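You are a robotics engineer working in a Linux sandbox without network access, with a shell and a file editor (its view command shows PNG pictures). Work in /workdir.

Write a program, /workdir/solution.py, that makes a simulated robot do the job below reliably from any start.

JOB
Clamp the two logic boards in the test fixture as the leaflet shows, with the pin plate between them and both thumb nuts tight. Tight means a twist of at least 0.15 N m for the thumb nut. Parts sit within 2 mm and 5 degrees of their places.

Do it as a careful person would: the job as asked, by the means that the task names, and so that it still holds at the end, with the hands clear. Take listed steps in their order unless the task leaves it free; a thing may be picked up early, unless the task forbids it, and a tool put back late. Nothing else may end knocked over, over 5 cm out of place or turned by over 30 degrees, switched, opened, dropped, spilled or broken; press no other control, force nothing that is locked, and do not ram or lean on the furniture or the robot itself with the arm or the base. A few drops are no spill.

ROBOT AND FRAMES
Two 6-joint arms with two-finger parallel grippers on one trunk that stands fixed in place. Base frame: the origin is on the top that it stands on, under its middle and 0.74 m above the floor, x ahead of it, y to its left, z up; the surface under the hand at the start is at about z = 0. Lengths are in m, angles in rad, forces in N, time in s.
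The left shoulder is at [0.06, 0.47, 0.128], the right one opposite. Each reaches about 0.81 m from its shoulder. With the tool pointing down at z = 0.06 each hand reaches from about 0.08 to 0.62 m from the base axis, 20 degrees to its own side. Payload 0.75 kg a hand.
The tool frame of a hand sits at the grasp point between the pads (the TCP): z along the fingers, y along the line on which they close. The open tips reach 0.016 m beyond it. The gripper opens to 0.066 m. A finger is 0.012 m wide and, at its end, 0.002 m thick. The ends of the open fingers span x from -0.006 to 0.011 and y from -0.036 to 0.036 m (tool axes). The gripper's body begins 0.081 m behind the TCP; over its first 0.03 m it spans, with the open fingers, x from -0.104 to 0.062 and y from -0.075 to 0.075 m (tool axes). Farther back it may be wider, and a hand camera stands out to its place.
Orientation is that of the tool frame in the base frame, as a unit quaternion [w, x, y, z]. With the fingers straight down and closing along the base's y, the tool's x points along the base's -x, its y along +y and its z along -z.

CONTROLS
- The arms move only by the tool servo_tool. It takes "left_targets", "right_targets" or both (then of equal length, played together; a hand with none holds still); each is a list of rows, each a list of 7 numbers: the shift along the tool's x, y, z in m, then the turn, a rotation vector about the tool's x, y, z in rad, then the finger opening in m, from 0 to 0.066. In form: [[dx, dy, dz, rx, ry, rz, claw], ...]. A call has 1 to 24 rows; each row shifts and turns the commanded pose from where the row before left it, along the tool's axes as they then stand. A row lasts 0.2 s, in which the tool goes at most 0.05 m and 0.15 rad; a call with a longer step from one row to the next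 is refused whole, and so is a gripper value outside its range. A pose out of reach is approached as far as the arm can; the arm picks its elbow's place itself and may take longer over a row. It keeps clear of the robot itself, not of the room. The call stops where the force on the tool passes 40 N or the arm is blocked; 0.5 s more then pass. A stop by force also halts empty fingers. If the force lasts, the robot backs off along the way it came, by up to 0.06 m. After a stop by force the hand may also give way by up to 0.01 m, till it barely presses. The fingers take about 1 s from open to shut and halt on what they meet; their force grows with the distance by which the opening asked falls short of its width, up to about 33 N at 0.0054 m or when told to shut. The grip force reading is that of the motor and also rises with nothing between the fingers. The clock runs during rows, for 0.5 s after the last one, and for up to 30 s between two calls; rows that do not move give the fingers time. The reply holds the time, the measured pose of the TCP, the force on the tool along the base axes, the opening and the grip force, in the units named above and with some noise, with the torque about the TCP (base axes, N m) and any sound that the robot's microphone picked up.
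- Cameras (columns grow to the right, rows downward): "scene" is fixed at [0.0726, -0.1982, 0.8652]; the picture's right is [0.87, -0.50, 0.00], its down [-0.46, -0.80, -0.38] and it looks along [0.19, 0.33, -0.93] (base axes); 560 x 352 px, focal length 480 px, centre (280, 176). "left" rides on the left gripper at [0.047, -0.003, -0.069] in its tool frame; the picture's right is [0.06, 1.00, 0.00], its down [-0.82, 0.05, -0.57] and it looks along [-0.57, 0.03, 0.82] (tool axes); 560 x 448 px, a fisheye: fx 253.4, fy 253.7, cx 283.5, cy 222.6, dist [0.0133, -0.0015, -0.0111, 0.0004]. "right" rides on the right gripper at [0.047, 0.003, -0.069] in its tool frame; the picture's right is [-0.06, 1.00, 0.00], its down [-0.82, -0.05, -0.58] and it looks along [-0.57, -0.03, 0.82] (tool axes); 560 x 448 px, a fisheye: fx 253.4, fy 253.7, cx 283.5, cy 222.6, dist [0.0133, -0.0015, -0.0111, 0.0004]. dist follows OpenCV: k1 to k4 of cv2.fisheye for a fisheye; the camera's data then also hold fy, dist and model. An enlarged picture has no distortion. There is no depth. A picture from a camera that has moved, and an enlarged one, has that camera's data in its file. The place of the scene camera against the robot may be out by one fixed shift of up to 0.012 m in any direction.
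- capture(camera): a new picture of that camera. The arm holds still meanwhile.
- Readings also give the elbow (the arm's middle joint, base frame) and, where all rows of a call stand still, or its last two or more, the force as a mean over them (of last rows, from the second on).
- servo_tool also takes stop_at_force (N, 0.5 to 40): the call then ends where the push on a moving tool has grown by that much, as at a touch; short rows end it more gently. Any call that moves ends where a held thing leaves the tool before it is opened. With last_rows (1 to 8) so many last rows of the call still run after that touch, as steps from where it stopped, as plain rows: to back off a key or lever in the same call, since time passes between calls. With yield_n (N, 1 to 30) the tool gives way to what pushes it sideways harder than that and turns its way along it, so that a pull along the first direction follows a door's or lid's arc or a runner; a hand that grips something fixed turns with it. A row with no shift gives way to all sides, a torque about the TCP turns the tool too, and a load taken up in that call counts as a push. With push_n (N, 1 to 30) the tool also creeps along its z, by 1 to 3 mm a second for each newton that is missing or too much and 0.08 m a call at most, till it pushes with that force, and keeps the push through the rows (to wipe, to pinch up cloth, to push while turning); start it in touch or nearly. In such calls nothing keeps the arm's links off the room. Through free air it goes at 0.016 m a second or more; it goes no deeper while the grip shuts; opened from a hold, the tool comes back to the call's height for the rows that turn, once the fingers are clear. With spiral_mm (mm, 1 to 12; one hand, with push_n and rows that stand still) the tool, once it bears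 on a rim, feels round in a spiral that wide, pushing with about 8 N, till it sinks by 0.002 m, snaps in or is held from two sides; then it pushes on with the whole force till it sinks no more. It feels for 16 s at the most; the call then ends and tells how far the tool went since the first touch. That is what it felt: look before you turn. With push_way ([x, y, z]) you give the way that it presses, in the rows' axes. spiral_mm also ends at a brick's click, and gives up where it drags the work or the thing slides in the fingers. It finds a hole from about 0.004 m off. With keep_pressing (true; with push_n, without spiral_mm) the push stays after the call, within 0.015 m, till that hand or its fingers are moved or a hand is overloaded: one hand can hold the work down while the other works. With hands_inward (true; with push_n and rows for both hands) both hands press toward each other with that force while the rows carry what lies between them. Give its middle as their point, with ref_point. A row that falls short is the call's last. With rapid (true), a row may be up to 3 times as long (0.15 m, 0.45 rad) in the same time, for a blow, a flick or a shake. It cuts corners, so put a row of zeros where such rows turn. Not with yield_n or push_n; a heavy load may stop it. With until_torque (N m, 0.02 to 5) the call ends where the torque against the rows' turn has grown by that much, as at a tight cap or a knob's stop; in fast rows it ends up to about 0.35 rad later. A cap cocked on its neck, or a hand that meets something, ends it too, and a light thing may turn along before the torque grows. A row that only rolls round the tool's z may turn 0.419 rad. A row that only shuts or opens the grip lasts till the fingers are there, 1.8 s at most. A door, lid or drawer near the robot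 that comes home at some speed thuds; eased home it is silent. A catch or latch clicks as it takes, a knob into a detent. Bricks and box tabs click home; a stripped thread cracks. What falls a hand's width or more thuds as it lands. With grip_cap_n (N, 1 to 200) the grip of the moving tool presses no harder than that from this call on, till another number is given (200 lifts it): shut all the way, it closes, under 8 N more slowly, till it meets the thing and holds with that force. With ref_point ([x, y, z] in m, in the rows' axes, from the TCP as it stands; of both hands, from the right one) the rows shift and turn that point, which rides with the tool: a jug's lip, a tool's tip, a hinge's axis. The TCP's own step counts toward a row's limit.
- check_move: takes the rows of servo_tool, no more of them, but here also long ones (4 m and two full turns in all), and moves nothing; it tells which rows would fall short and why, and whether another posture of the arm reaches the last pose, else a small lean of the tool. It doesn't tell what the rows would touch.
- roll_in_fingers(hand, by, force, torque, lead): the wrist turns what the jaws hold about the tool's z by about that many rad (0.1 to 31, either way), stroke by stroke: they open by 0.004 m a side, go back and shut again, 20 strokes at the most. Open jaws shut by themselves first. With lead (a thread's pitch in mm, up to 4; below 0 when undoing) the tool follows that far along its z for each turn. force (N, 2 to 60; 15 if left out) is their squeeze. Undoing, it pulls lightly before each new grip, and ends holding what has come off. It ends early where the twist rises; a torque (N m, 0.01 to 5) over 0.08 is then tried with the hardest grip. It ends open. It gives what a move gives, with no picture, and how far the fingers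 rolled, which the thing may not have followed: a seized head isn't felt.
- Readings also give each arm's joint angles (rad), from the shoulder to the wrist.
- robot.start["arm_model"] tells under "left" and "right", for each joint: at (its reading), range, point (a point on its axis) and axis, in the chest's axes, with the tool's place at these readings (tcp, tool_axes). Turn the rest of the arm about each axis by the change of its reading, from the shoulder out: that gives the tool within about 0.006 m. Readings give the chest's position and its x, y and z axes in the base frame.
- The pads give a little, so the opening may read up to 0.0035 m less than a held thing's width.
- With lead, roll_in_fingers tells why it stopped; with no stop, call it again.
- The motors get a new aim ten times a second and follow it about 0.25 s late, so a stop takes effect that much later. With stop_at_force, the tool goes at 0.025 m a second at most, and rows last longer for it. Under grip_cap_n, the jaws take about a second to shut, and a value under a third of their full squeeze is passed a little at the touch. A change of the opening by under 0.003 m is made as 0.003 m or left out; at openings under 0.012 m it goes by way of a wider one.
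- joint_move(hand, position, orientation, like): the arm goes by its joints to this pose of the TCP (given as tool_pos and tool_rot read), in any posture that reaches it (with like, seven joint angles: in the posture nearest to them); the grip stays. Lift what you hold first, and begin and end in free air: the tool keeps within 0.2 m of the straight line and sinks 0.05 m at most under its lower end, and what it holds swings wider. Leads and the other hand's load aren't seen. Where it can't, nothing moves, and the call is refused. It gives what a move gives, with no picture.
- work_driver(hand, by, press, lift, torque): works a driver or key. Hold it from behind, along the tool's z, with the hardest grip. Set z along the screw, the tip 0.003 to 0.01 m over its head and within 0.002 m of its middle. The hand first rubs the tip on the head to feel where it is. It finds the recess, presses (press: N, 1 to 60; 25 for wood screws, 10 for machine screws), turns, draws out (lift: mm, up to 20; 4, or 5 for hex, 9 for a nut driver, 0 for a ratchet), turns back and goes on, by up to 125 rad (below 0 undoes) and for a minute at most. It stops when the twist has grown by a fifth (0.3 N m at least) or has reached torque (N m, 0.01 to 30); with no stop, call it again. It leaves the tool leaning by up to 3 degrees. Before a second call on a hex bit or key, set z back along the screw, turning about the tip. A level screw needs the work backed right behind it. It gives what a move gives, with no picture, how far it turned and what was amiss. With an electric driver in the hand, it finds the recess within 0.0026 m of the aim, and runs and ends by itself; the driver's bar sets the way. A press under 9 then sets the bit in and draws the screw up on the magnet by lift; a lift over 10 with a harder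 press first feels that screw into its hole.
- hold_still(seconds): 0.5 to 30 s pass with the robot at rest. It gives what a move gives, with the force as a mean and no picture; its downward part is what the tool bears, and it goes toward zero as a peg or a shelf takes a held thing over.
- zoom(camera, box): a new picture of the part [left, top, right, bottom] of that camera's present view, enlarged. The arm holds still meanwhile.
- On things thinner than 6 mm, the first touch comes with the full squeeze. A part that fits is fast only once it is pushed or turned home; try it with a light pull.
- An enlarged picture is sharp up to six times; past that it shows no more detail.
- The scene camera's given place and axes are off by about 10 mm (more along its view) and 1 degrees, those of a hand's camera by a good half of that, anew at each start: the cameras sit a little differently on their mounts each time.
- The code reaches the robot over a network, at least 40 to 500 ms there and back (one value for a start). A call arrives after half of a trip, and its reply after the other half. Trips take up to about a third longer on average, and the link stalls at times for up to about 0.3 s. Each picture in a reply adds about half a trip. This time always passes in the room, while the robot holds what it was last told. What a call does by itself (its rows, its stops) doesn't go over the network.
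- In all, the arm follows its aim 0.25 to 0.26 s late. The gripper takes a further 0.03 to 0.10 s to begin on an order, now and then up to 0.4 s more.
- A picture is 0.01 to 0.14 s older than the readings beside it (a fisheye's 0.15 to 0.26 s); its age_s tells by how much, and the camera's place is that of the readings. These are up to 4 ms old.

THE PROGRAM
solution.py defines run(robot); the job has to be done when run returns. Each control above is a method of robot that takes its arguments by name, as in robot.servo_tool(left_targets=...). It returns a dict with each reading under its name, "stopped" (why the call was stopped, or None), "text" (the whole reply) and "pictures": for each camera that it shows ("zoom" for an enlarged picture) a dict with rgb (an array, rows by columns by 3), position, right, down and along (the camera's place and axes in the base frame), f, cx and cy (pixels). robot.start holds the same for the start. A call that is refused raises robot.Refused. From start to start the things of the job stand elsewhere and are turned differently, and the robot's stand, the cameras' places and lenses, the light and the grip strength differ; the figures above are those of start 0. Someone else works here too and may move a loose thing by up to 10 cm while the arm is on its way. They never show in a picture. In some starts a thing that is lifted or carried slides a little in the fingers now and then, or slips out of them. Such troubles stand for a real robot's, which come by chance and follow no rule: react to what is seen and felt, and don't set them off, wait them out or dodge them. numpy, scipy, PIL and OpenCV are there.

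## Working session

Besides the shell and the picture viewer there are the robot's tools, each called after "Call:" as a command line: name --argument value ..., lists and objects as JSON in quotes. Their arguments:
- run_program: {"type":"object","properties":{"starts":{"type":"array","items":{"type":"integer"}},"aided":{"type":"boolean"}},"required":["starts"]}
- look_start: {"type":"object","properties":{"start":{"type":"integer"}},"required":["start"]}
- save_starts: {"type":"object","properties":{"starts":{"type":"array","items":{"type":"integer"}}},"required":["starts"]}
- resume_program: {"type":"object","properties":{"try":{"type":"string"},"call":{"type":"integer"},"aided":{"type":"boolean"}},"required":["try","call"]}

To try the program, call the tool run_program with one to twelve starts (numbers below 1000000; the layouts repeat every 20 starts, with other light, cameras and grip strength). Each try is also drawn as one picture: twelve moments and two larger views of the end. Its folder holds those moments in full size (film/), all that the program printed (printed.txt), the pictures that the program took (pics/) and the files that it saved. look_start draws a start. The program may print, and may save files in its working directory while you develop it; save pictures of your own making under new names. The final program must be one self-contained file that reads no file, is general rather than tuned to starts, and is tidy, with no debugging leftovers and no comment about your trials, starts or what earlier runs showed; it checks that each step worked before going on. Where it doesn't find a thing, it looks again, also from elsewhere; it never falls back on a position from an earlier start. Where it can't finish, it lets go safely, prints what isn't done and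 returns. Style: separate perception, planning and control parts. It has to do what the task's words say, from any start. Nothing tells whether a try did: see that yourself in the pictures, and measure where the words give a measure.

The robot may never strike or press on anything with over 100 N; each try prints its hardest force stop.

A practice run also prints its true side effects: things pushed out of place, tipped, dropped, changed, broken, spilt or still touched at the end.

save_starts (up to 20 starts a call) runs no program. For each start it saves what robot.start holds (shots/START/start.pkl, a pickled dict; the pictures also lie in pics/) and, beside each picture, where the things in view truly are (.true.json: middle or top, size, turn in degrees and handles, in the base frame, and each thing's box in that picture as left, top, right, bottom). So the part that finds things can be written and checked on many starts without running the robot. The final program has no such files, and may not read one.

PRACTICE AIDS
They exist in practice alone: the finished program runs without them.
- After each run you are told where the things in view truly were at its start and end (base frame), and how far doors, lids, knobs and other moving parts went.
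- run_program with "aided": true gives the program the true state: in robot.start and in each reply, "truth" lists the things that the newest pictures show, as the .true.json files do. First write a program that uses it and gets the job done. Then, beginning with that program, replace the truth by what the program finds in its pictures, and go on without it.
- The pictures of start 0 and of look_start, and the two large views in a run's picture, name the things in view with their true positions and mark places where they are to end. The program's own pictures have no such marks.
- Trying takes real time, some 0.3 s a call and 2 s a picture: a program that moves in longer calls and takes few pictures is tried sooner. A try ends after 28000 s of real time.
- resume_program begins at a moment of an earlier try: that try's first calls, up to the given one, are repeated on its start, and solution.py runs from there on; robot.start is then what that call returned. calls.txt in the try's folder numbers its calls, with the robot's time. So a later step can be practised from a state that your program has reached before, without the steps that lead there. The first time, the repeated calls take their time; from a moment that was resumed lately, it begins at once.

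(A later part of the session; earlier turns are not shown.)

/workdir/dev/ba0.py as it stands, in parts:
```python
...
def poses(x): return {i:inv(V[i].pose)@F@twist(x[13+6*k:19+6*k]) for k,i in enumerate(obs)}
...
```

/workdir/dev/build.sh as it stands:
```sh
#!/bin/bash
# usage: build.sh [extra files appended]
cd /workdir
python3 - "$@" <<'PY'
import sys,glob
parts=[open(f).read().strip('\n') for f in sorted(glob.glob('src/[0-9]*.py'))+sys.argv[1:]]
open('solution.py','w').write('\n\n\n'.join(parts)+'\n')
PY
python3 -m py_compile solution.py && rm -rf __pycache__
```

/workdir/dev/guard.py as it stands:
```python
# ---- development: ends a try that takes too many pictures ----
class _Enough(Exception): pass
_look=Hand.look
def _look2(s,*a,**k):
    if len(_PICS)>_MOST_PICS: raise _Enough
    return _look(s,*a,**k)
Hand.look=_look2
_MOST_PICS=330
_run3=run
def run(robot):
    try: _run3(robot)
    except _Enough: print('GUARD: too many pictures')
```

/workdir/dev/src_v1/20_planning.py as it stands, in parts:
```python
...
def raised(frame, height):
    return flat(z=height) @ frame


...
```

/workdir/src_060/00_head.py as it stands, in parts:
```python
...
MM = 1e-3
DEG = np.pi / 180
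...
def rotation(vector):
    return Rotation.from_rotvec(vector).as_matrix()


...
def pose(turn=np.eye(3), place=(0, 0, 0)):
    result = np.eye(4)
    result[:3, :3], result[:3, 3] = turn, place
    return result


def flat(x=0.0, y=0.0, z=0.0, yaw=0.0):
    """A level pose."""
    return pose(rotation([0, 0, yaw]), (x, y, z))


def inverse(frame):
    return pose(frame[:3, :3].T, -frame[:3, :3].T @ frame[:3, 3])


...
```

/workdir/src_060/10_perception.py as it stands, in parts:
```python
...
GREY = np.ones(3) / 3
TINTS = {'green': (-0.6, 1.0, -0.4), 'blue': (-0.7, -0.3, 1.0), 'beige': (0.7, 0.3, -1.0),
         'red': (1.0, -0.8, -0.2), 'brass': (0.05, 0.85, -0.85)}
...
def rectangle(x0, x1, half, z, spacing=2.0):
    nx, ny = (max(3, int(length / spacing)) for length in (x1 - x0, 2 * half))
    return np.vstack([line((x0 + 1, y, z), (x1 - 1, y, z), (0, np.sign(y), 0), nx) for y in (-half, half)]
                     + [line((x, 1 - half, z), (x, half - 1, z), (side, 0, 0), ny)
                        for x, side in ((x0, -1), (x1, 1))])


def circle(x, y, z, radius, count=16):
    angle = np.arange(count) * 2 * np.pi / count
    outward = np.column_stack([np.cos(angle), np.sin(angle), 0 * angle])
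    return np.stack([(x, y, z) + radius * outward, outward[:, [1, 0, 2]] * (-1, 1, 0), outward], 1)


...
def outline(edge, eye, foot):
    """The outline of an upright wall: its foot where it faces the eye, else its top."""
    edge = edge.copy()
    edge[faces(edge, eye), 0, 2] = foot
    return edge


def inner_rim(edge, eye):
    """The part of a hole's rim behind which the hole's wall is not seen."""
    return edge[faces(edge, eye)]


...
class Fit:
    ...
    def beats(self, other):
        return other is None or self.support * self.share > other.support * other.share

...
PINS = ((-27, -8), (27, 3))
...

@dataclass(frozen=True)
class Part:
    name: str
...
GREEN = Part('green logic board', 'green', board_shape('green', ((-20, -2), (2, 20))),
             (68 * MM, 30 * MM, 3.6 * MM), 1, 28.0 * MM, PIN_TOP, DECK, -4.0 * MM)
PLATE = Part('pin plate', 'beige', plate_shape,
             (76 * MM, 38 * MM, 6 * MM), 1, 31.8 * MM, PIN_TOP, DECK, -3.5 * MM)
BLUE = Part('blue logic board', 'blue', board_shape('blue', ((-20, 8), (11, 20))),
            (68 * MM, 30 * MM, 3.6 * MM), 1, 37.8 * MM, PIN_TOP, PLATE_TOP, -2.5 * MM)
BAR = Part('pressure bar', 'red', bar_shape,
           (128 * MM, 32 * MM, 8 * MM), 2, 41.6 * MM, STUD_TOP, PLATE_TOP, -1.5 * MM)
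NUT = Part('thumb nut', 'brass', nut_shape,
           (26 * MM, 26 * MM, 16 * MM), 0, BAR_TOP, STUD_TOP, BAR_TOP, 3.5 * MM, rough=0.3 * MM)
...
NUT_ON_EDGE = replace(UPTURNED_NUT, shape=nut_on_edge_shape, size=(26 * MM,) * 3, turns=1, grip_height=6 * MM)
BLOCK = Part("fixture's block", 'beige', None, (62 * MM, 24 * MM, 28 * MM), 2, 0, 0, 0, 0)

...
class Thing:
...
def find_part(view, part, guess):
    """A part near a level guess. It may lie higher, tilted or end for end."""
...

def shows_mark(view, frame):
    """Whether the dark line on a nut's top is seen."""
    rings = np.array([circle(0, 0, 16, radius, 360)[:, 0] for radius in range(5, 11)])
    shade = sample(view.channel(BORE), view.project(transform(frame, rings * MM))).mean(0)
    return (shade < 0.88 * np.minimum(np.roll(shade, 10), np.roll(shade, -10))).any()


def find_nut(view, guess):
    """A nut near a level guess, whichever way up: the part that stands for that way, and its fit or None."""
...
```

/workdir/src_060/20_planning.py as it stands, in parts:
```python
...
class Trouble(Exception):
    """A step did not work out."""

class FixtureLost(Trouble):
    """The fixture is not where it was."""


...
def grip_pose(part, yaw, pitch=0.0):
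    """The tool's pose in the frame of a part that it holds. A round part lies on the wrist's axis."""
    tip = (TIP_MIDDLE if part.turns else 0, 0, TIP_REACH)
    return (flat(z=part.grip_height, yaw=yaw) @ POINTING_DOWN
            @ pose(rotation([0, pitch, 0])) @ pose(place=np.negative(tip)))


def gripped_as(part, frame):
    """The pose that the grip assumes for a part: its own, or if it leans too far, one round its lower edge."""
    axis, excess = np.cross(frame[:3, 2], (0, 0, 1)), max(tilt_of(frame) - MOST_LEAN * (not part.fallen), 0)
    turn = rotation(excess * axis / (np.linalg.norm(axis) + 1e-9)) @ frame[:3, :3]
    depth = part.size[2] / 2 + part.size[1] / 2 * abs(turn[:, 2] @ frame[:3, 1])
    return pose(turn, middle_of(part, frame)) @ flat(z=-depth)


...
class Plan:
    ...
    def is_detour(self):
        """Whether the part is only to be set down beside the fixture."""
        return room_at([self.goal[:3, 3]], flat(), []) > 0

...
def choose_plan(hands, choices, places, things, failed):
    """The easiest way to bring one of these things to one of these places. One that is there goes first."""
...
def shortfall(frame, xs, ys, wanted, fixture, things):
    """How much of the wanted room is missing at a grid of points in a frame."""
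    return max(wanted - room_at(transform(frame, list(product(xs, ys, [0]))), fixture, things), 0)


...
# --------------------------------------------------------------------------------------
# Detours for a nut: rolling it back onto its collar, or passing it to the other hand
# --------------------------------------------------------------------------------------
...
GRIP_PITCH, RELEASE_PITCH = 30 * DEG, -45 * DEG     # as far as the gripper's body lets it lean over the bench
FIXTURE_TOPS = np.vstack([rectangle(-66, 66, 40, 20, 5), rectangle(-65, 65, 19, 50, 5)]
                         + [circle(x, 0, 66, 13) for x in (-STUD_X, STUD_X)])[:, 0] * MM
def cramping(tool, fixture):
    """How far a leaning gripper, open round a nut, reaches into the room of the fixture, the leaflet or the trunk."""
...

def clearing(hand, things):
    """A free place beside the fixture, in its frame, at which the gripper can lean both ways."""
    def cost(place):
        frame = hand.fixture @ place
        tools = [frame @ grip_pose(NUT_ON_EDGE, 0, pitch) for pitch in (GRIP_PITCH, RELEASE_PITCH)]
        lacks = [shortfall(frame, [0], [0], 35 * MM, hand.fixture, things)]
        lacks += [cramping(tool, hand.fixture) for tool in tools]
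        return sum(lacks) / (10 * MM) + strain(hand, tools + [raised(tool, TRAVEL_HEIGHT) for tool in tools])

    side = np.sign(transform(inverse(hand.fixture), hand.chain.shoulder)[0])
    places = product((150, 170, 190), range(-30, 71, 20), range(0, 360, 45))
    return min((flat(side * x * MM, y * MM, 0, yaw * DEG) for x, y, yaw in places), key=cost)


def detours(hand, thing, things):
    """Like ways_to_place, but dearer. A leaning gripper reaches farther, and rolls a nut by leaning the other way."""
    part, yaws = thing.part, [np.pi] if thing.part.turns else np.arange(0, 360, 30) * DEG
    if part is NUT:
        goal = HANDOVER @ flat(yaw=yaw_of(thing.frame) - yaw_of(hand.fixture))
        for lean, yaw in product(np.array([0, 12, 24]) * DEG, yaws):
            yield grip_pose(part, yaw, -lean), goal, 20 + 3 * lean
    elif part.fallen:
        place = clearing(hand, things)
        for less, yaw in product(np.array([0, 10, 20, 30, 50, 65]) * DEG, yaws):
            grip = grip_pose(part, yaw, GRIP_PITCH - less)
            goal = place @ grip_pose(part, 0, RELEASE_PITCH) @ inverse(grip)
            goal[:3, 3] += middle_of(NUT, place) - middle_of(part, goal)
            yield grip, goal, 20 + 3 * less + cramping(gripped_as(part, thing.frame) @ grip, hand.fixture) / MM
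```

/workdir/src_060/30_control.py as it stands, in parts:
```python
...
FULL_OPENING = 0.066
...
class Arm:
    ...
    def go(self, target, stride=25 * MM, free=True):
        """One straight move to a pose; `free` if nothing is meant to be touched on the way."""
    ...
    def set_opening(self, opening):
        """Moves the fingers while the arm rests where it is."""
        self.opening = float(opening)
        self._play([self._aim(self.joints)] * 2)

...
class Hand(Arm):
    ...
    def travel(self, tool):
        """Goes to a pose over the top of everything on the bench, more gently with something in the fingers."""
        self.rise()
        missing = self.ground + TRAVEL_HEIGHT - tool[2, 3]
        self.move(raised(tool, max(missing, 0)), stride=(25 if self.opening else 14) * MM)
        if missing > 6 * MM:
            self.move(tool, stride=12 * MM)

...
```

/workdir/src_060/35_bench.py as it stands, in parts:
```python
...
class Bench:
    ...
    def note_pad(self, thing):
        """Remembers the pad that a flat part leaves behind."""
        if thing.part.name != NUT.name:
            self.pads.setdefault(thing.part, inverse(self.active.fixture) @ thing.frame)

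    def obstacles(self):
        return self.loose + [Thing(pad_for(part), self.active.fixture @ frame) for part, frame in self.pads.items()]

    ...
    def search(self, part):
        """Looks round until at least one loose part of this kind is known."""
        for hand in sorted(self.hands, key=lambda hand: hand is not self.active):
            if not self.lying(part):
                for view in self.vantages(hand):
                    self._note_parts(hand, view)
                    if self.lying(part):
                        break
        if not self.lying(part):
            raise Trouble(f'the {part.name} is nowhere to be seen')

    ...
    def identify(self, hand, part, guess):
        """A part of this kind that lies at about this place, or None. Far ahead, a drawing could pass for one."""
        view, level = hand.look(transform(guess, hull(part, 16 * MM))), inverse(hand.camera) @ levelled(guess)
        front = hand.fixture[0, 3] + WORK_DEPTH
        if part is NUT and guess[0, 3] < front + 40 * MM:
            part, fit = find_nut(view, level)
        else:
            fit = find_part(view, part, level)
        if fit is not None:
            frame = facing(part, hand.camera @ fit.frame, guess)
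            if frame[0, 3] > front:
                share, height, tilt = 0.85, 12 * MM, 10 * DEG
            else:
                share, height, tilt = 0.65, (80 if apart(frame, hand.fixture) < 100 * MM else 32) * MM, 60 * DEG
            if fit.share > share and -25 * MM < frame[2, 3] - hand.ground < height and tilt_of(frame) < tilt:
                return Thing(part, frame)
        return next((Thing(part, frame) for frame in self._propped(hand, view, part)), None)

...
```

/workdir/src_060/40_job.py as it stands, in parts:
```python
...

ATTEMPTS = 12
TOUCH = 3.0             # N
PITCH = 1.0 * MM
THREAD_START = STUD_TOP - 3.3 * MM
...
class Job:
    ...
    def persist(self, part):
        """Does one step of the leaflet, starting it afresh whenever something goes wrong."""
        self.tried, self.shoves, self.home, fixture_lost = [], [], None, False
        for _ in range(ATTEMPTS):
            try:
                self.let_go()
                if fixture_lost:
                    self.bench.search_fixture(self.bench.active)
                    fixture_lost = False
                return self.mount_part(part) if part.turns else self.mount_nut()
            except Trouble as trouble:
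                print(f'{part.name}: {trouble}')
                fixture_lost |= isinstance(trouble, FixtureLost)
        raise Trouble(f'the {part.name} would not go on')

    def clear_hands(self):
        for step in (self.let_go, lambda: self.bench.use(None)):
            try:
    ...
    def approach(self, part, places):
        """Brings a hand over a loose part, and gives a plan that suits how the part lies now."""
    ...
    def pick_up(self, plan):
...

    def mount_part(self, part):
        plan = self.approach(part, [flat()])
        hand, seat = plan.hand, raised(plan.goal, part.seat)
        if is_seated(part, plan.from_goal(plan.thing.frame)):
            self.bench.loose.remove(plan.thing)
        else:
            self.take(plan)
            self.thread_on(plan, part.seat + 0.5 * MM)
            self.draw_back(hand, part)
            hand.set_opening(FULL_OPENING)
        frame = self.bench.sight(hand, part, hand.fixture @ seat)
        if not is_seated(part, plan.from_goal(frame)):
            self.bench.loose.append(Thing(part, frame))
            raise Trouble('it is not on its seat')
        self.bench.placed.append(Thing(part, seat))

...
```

```bash
cd /workdir && sed -n 1,11p src/20_planning.py && python3 - <<'E'
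def sub(p,a,b):
    s=open(p).read();assert s.count(a)==1,(p,a,s.count(a));open(p,'w').write(s.replace(a,b))
P,L,B,J='src/10_perception.py','src/20_planning.py','src/35_bench.py','src/40_job.py'
sub(L,'class FixtureLost(Trouble):','''class PartLost(Trouble):
    """A look round from every side has not shown a part."""


class FixtureLost(Trouble):''')
sub(P,'''@dataclass(frozen=True)
class Part:''','''def upturned(part, foot):
    """A board or plate on its face, known by its outline (from this height up) and its mirrored holes."""
    (length, width, height), colour = np.divide(part.size, MM), np.array(TINTS[part.tint]) + 0.3 * GREY

    def shape(eye):
        holes = np.vstack([inner_rim(circle(x, -y, height - 0.2, 1.85, 40), eye) for x, y in PINS])
        return [(outline(rectangle(-length / 2, length / 2, width / 2, height - 0.2), eye, foot), colour, 1),
                (holes, colour, -1)]
    return replace(part, shape=shape, seat=0.0, grip_height=-1 * MM, fallen=True)


@dataclass(frozen=True)
class Part:''')
sub(P,'''BLOCK = Part(''','''UPTURNED = {GREEN: upturned(GREEN, 1.2), PLATE: upturned(PLATE, 0.2), BLUE: upturned(BLUE, 1.2)}
BLOCK = Part(''')
sub(P,'''def shows_mark(view, frame):''','''def find_either_face(view, part, guess):
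    """A board or plate near a level guess: the part that stands for the way up that it lies, and its fit or None."""
    fit, other = find_part(view, part, guess), find_part(view, UPTURNED[part], guess)
    return (UPTURNED[part], other) if other and other.share > 0.8 and other.beats(fit) else (part, fit)


def shows_mark(view, frame):''')
sub(B,'''            part, fit = find_nut(view, level)
''','''            part, fit = find_nut(view, level)
        elif part in UPTURNED and part in self.pads:
            part, fit = find_either_face(view, part, level)
''')
sub(B,'0.85, 12 * MM, 10 * DEG','0.85, 12 * MM, 25 * DEG')
sub(B,"raise Trouble(f'the {part.name} is nowhere to be seen')","raise PartLost(f'the {part.name} is nowhere to be seen')")
sub(B,"if thing.part.name != NUT.name:","if thing.part.turns and not thing.part.fallen:")
sub(L,"# Detours for a nut: rolling it back onto its collar, or passing it to the other hand","# Detours: turning a fallen part right way up, or passing a nut to the other hand")
sub(L,'''FIXTURE_TOPS = ''','''FLIP_PITCH, FLIP_TURN = 20 * DEG, 102 * DEG         # the lean in which a flat part is gripped, and the turn from there
# The tool's pose from which it then tips over its end, in the frame of the place where it lands.
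TIPPING = flat(x=-27 * MM, z=73 * MM) @ grip_pose(UPTURNED[PLATE], 0, FLIP_PITCH - FLIP_TURN)
FIXTURE_TOPS = ''')
sub(L,'''def clearing(hand, things):
    """A free place beside the fixture, in its frame, at which the gripper can lean both ways."""
    def cost(place):
        frame = hand.fixture @ place
        tools = [frame @ grip_pose(NUT_ON_EDGE, 0, pitch) for pitch in (GRIP_PITCH, RELEASE_PITCH)]
        lacks = [shortfall(frame, [0], [0], 35 * MM, hand.fixture, things)]
''','''def before_tipping(tool):
    """The tool's pose in which a flat part is still carried level, over the one in which it is let go."""
    return raised(tool @ pose(rotation([0, FLIP_TURN, 0])), 22 * MM)


def clearing(hand, things, stances, length=0.0):
    """A free place of some length beside the fixture, in its frame, at which the tool can take these poses."""
    def cost(place):
        frame = hand.fixture @ place
        tools = [frame @ stance for stance in stances]
        lacks = [shortfall(frame, np.linspace(-length, length, 3) / 2, [0], 35 * MM, hand.fixture, things)]
''')
sub(L,'''    elif part.fallen:
        place = clearing(hand, things)
''','''    elif part in UPTURNED.values():
        place = clearing(hand, things, [before_tipping(TIPPING), TIPPING], part.size[0])
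        for yaw in (0, np.pi):
            grip = flat(yaw=yaw) @ flat(x=-22 * MM) @ grip_pose(part, 0, FLIP_PITCH)
            cramp = cramping(gripped_as(part, thing.frame) @ grip, hand.fixture)
            yield grip, place @ TIPPING @ inverse(grip), 20 + max(cramp, 0) / MM
    elif part.fallen:
        place = clearing(hand, things, [grip_pose(NUT_ON_EDGE, 0, pitch) for pitch in (GRIP_PITCH, RELEASE_PITCH)])
''')
sub(J,'ATTEMPTS = 12\n','ATTEMPTS = 12\nSEARCHES = 3\n')
sub(J,'''self.tried, self.shoves, self.home, fixture_lost = [], [], None, False''','''self.tried, self.shoves, self.home, fixture_lost, searches = [], [], None, False, 0''')
sub(J,'''                fixture_lost |= isinstance(trouble, FixtureLost)
''','''                fixture_lost |= isinstance(trouble, FixtureLost)
                searches += isinstance(trouble, PartLost)
                if searches == SEARCHES:
                    raise
''')
sub(J,'''    def mount_part(self, part):
        plan = self.approach(part, [flat()])
''','''    def turn_over(self, plan):
        """Stands a flat part on end, a little past upright, and lets it tip onto its proper face."""
        self.pick_up(plan)
        hand, tool = plan.hand, plan.hand.fixture @ plan.goal @ plan.grip
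        hand.travel(before_tipping(tool))
        hand.travel(tool)
        self.held = None
        hand.set_opening(FULL_OPENING)
        hand.travel(before_tipping(tool))

    def mount_part(self, part):
        plan = self.approach(part, [flat()])
        if plan.is_detour():
            self.turn_over(plan)
            raise Trouble('it had fallen on its face')
''')
E
cd dev && time python3 flipplan.py; sed -n 20,100p ../src/20_planning.py; cat topple.py far.py
```

```text
# ======================================================================================
# Planning: kinematics, paths and grips
# ======================================================================================

class Trouble(Exception):
    """A step did not work out."""


class FixtureLost(Trouble):
    """The fixture is not where it was."""

107 True (0.9084967320261438, array([152.25, -74.95,   6.96]))
111 True (0.8701298701298701, array([156.04, -74.46,   8.82]))
119 True (0.8961038961038961, array([153.91, -80.19,   3.72]))
128 True (1.0, array([152.34, -81.83,   3.03]))
right 0.155 0.025 [ 0.21 -0.17] 180 shoulder at -115 [ 1.7   0.41  2.27 -1.39  1.5   2.68] cramp 0 low 34 [0.93 0.16 1.83 0.28 1.38 0.85]
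right 0.155 -0.025 [ 0.23 -0.21] 180 shoulder at -123 [ 1.65  0.33  2.46 -1.45  1.47  2.79] cramp 0 low 34 [0.8  0.08 1.93 0.25 1.38 0.72]
right 0.205 0.075 [ 0.2  -0.12] 180 shoulder at -111 [ 1.71  0.5   2.07 -1.38  1.53  2.57] cramp 0 low 34 [1.02 0.26 1.68 0.3  1.4  0.94]
right 0.205 -0.025 [ 0.22 -0.21] 180 shoulder at -121 [ 1.69  0.33  2.46 -1.41  1.48  2.79] cramp 0 low 34 [0.82 0.06 1.96 0.26 1.37 0.74]
right 0.255 0.025 [ 0.31 -0.17] -135 shoulder at -129 [ 0.99  0.26  2.64  0.22 -1.19 -0.05] cramp 0 low 34 [0.88 0.44 1.4  0.03 1.65 0.09]
right 0.305 0.025 [ 0.32 -0.17] -135 shoulder at -130 [ 0.95  0.27  2.62  0.18 -1.17 -0.05] cramp 0 low 34 [0.86 0.47 1.36 0.03 1.66 0.07]
left 0.155 0.025 [0.22 0.22] 180 shoulder at 123 [ 1.65  0.32  2.46 -1.45  1.47  2.79] cramp 0 low 34 [0.8  0.08 1.93 0.25 1.38 0.72]
left 0.155 -0.025 [0.2  0.17] 180 shoulder at 115 [ 1.7   0.41  2.27 -1.39  1.5   2.68] cramp 0 low 34 [0.93 0.16 1.83 0.28 1.38 0.84]
left 0.205 0.075 [0.25 0.24] 135 shoulder at 131 [ 0.97  0.19  2.96  0.19 -1.43 -0.  ] cramp 0 low 34 [0.84 0.15 1.84 0.02 1.5  0.05]
left 0.205 -0.025 [0.21 0.17] 180 shoulder at 117 [ 1.67  0.4   2.28 -1.42  1.49  2.68] cramp 0 low 34 [0.91 0.17 1.81 0.28 1.39 0.83]
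left 0.255 0.025 [0.28 0.21] 135 shoulder at 131 [ 0.92  0.2   2.82  0.14 -1.31 -0.02] cramp 0 low 34 [0.84 0.28 1.65 0.02 1.56 0.05]
left 0.305 0.025 [0.29 0.21] 135 shoulder at 133 [ 0.87  0.21  2.79  0.09 -1.29 -0.01] cramp 0 low 34 [0.82 0.3  1.62 0.01 1.57 0.03]


def bearing(start, end):
    return np.arctan2(end[1] - start[1], end[0] - start[0])


class Chain:
    """An arm's kinematics, from the model in robot.start."""

    def __init__(self, start, side):
        model = start['arm_model'][side]
        self.used = [i for i, axis in enumerate(model['axis']) if any(axis)]
        chest = pose(Rotation.from_matrix(np.transpose(start['chest axes'])).as_matrix(), start['chest position'])
        self.points = transform(chest, np.array(model['point'])[self.used])
        self.axes = np.array(model['axis'])[self.used] @ chest[:3, :3].T
        self.axes /= np.linalg.norm(self.axes, axis=1)[:, None]
        self.home = np.array(model['at'])[self.used]
        self.limits = np.array(model['range'])[self.used]
        self.tool = chest @ pose(Rotation.from_matrix(np.transpose(model['tool_axes'])).as_matrix(), model['tcp'])
        self.shoulder = self.points[1]

    def forward(self, joints):
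        """The tool's pose and its Jacobian (base axes)."""
        frame, points, axes = np.eye(4), [], []
        turns = Rotation.from_rotvec(self.axes * (joints - self.home)[:, None]).as_matrix()
        for turn, point, axis in zip(turns, self.points, self.axes):
            points.append(transform(frame, point))
            axes.append(frame[:3, :3] @ axis)
            frame = frame @ pose(turn, point - turn @ point)
        frame = frame @ self.tool
        return frame, np.hstack([np.cross(axes, frame[:3, 3] - np.array(points)), axes]).T

    def follow(self, target, joints):
        """The joint angles near the given ones that reach a pose, or None."""
        for _ in range(30):
            frame, jacobian = self.forward(joints)
            error = gap(frame, target)
            if np.abs(error).max() < 1e-5:
                return joints
            step = np.linalg.solve(jacobian.T @ jacobian + 1e-6 * np.eye(6), jacobian.T @ error)
            joints = joints + step * min(1, 0.4 / np.abs(step).max())
        return None

    def solve(self, target, margin=0.03):
        """The elbow-up joint angles that reach a pose and keep this far from their limits, or None."""
        seed = self.home.copy()
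        swing = bearing(self.shoulder, target[:3, 3]) - bearing(self.shoulder, self.tool[:3, 3])
        seed[0] += wrap(swing) * self.axes[0, 2]
        seed[5] += wrap(yaw_of(target) - yaw_of(self.tool) - swing) * self.axes[5, 2]
        joints = self.follow(target, seed)
        if joints is None:
            return None
        joints[5] = wrap(joints[5])
        inside = (joints > self.limits[:, 0] + margin) & (joints < self.limits[:, 1] - margin)
        return joints if inside.all() else None

    def within_reach(self, target):
        """A pose, drawn in a little toward the shoulder if it lies too far out."""
        inward = (self.shoulder - target[:3, 3]) * (1, 1, 0)
        nearer = (pose(place=share * inward) @ target for share in (0, 0.02, 0.05, 0.1))
        return next((frame for frame in nearer if self.solve(frame) is not None), target)

    def path(self, joints, target, stride):
        """Joint angles, row by row, that take the tool along a straight line and ease in and out."""
        end = self.solve(target)
        if end is None:
            raise Trouble('a pose is out of reach')
        start = self.forward(joints)[0]
        shift, change = target[:3, 3] - start[:3, 3], end - joints
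        turn = max(*np.abs(change), abs(change[0]) + abs(change[5]),
                   *(np.linalg.norm(self.forward(angles)[1][3:] @ change) for angles in np.linspace(joints, end, 4)))
        count = int(max(np.linalg.norm(shift) / stride, turn / 0.085)) + 1
        steps = []
        for time in np.arange(1, count + 1) / count:
            share = time * time * (3 - 2 * time)
            between = joints + share * change
            steps.append(self.follow(pose(self.forward(between)[0][:3, :3], start[:3, 3] + share * shift), between))
            if steps[-1] is None:
                raise Trouble('a path leaves the reach of the arm')
        return steps

# ---- development: lets the nuts fall several times, so that they topple ----
ATTEMPTS=14
_COUNT={}
_thread_on=Job.thread_on
def _thread_on2(s,plan,lowest):
    hand,part=plan.hand,plan.thing.part
    key=len(s.to_do);k=_COUNT.get(key,0)
    if part is not NUT or k>=_DROPS: return _thread_on(s,plan,lowest)
    _COUNT[key]=k+1
    rng=np.random.default_rng(int(abs(s.hands[0].robot.start['left_tool_pos'][0])*1e4)+10*key+k)
    side=-1 if hand.side=='left' else 1
    if k%2==0:
        for _ in range(200):
            x,y,yaw=side*rng.uniform(20,190),rng.uniform(-20,90),rng.uniform(0,360)
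            t=hand.fixture@flat(x*MM,y*MM,32*MM)@grip_pose(NUT,yaw*DEG,-rng.uniform(58,72)*DEG)
            if cramping(t,hand.fixture)<=0 and transform(t,GRIPPER_BODY)[:,2].min()>hand.ground+22*MM and np.isfinite(strain(hand,[t,raised(t,.08)])): break
        else: raise Trouble('INJECT found no place')
        what=f'leaning at {x:.0f} {y:.0f} {yaw:.0f}'
    else:
        x,y=side*rng.uniform(15,80),rng.uniform(-10,55)
        t=hand.fixture@flat(x*MM,y*MM,74*MM)@plan.goal@inverse(s.held);t[:2,3]=transform(hand.fixture,(x*MM,y*MM,0))[:2]
        what=f'upright at {x:.0f} {y:.0f}'
    _say('INJECT',what)
    hand.travel(t);hand.set_opening(part.size[1]+10*MM);hand.robot.hold_still(seconds=1);hand.lift(30*MM);hand.set_opening(0)
    s.tried=s.tried[-1:]
    raise Trouble('INJECTED '+what)
_DROPS=2
Job.thread_on=_thread_on2
# ---- development: first puts a nut far out ----
_DONE=[]
_mount_nut=Job.mount_nut
_detours=detours
def _mount_nut2(s):
    global HANDOVER,detours
    k=int(abs(s.hands[0].robot.start['left_tool_pos'][0])*1e4)%2
    far=s.hands[0].fixture[0,3]>.28
    if _DONE or len(s.to_do)!=(1 if k or not far else 2): return _mount_nut(s)
    keep=HANDOVER
    taken=[t.frame[0,3] for t in s.bench.placed if t.part is NUT]
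    HANDOVER=flat((18 if far else np.sign(taken[0])*120)*MM,(131 if far else 75)*MM)
    detours=lambda *a:list(_detours(*a))[24:]
    try:
        plan=s.approach(NUT,[]);s.set_aside(plan)
    finally: HANDOVER=keep;detours=_detours
    _DONE.append(1);s.tried=[]
    raise Trouble(f'INJECTED far {plan.goal[:2,3]}')
Job.mount_nut=_mount_nut2
real	0m7.887s
user	0m8.027s
sys	0m0.040s
```

```bash
cd /workdir && cat > dev/flip.py <<'E'
# ---- development: first turns each flat part onto its face ----
_DONE=[]
_mount_part=Job.mount_part
def _mount_part2(s,part):
    if part is BAR: raise _Enough
    if part in _DONE: return _mount_part(s,part)
    plan=s.approach(part,[flat()]);thing=plan.thing
    fake=choose_plan([plan.hand],[Thing(UPTURNED[part],thing.frame)],[],[t for t in s.bench.obstacles() if t is not thing],[])
    fake.thing=thing;s.tried=[fake];_DONE.append(part)
    s.turn_over(fake);s.tried=[]
    raise Trouble('INJECTED flip')
Job.mount_part=_mount_part2
_MOST_PICS=170
E
dev/build.sh dev/debug.py dev/guard.py dev/flip.py
```

```text
(no output)
```

Call:
run_program --starts '[2,14,15]'

```text
start 2: the program ran to its end; ended at 638 s after 347 calls; force stops 0; side effects: none; picture: runs/061_start2/film.png
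truly, at the start (base frame, m): green logic board middle [0.135, 0.125, 0.016], turned -104.0 degrees; pin plate middle [0.122, -0.17, 0.017], turned -69.0 degrees; blue logic board middle [0.222, -0.175, 0.016], turned -12.0 degrees; pressure bar middle [0.22, 0.145, 0.018], turned -81.0 degrees; thumb nut middle [0.256, -0.006, 0.014], turned 159.0 degrees; thumb nut middle [0.25, -0.06, 0.014], turned 90.0 degrees; test fixture leaflet middle [0.44, -0.031, 0.133], turned -92.0 degrees; grey job board middle [0.18, -0.025, 0.007], turned -90.0 degrees; test fixture middle [0.155, -0.025, 0.035], turned -90.0 degrees; pencil middle [0.503, -0.419, 0.089], turned -29.0 degrees; marker pen middle [0.533, -0.418, 0.072], turned 17.0 degrees; pen middle [0.506, -0.45, 0.075], turned 29.0 degrees; pen middle [0.555, -0.421, 0.075], turned -152.0 degrees; pen pot middle [0.531, -0.435, 0.049], turned -90.0 degrees; pencil middle [0.558, -0.45, 0.089], turned 150.0 degrees; pen middle [0.529, -0.463, 0.075], turned 91.0 degrees
truly, at the end (base frame, m): green logic board middle [0.155, -0.025, 0.036], turned -90.0 degrees; pin plate middle [0.155, -0.025, 0.041], turned -90.0 degrees; blue logic board middle [0.155, -0.024, 0.045], turned -90.0 degrees; pressure bar middle [0.22, 0.145, 0.018], turned -81.0 degrees; thumb nut middle [0.256, -0.006, 0.014], turned 159.0 degrees; thumb nut middle [0.25, -0.06, 0.014], turned 90.0 degrees; test fixture middle [0.155, -0.025, 0.035], turned -90.0 degrees; grey job board middle [0.18, -0.025, 0.007], turned -90.0 degrees; test fixture leaflet middle [0.44, -0.031, 0.133], turned -92.0 degrees; tissue box middle [0.5, 0.505, 0.085], turned -82.0 degrees
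green logic board: the left arm fell short
green logic board: the left arm stopped in row 3 (left hand): the arm was blocked (upper arm on something outside); the commanded pose is now the measured one
pin plate: INJECTED flip
pin plate: it had fallen on its face
blue logic board: INJECTED flip
blue logic board: the right arm stopped in row 1 (right hand): the held thing left the tool; the commanded pose is now the measured one
blue logic board: the right arm stopped in row 13 (right hand): the held thing left the tool; the commanded pose is now the measured one
blue logic board: it had fallen on its face
GUARD: too many pictures

start 14: the program ran to its end; ended at 729 s after 374 calls; force stops 0; side effects: none; picture: runs/061_start14/film.png
truly, at the start (base frame, m): green logic board middle [0.285, 0.175, 0.016], turned -104.0 degrees; pin plate middle [0.272, -0.12, 0.017], turned -69.0 degrees; blue logic board middle [0.372, -0.125, 0.016], turned -12.0 degrees; pressure bar middle [0.37, 0.195, 0.018], turned -81.0 degrees; thumb nut middle [0.388, 0.051, 0.014], turned 22.0 degrees; thumb nut middle [0.4, -0.01, 0.014], turned 90.0 degrees; test fixture middle [0.305, 0.025, 0.035], turned -90.0 degrees; grey job board middle [0.33, 0.025, 0.007], turned -90.0 degrees; test fixture leaflet middle [0.6, -0.025, 0.133], turned -87.0 degrees; pencil middle [0.653, -0.369, 0.089], turned -29.0 degrees; pen middle [0.656, -0.4, 0.075], turned 29.0 degrees
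truly, at the end (base frame, m): green logic board middle [0.305, 0.025, 0.036], turned -90.0 degrees; pin plate middle [0.305, 0.025, 0.041], turned -91.0 degrees; blue logic board middle [0.305, 0.025, 0.045], turned -91.0 degrees; pressure bar middle [0.37, 0.195, 0.018], turned -81.0 degrees; thumb nut middle [0.388, 0.051, 0.014], turned 22.0 degrees; thumb nut middle [0.4, -0.01, 0.014], turned 90.0 degrees; test fixture middle [0.305, 0.025, 0.035], turned -90.0 degrees; grey job board middle [0.33, 0.025, 0.007], turned -90.0 degrees; test fixture leaflet middle [0.6, -0.025, 0.133], turned -87.0 degrees; tissue box middle [0.65, 0.555, 0.085], turned -82.0 degrees
green logic board: INJECTED flip
green logic board: it had fallen on its face
green logic board: the left arm stopped in row 7 (left hand): the held thing left the tool; the commanded pose is now the measured one
pin plate: INJECTED flip
pin plate: it had fallen on its face
blue logic board: INJECTED flip
blue logic board: the right arm stopped in row 2 (right hand): the held thing left the tool; the commanded pose is now the measured one
blue logic board: it had fallen on its face
GUARD: too many pictures

start 15: the program ran to its end; ended at 596 s after 363 calls; force stops 3, the hardest at 51 N; side effects: none; picture: runs/061_start15/film.png
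truly, at the start (base frame, m): green logic board middle [0.185, 0.225, 0.016], turned -104.0 degrees; pin plate middle [0.172, -0.07, 0.017], turned -69.0 degrees; blue logic board middle [0.272, -0.075, 0.016], turned -12.0 degrees; pressure bar middle [0.27, 0.245, 0.018], turned -81.0 degrees; thumb nut middle [0.3, 0.11, 0.014], turned 90.0 degrees; thumb nut middle [0.286, 0.017, 0.014], turned -123.0 degrees; test fixture middle [0.205, 0.075, 0.035], turned -90.0 degrees; grey job board middle [0.23, 0.075, 0.007], turned -90.0 degrees; test fixture leaflet middle [0.492, 0.048, 0.133], turned -96.0 degrees; pencil middle [0.553, -0.319, 0.089], turned -29.0 degrees
truly, at the end (base frame, m): green logic board middle [0.205, 0.075, 0.036], turned -90.0 degrees; pin plate middle [0.205, 0.075, 0.041], turned -90.0 degrees; blue logic board middle [0.205, 0.074, 0.045], turned -90.0 degrees; pressure bar middle [0.27, 0.245, 0.018], turned -81.0 degrees; thumb nut middle [0.3, 0.11, 0.014], turned 90.0 degrees; thumb nut middle [0.286, 0.017, 0.014], turned -123.0 degrees; test fixture middle [0.205, 0.075, 0.035], turned -90.0 degrees; grey job board middle [0.23, 0.075, 0.007], turned -90.0 degrees; test fixture leaflet middle [0.492, 0.048, 0.133], turned -96.0 degrees; tissue box middle [0.55, 0.605, 0.085], turned -82.0 degrees
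green logic board: INJECTED flip
green logic board: it had fallen on its face
green logic board: the left arm stopped in row 4 (left hand): the force on the tool passed its limit at 40 N (the readings are from after the stop); the commanded pose is now the measured one
green logic board: the left arm stopped in row 2 (left hand): the force on the tool passed its limit at 46 N (the readings are from after the stop); the commanded pose is now the measured one
green logic board: the left arm stopped in row 2 (left hand): the force on the tool passed its limit at 51 N (the readings are from after the stop); the commanded pose is now the measured one
pin plate: the right arm fell short
pin plate: the right arm stopped in row 6 (right hand): the held thing left the tool; the commanded pose is now the measured one
blue logic board: INJECTED flip
blue logic board: lost sight of the blue logic board
blue logic board: it had fallen on its face
GUARD: too many pictures
```

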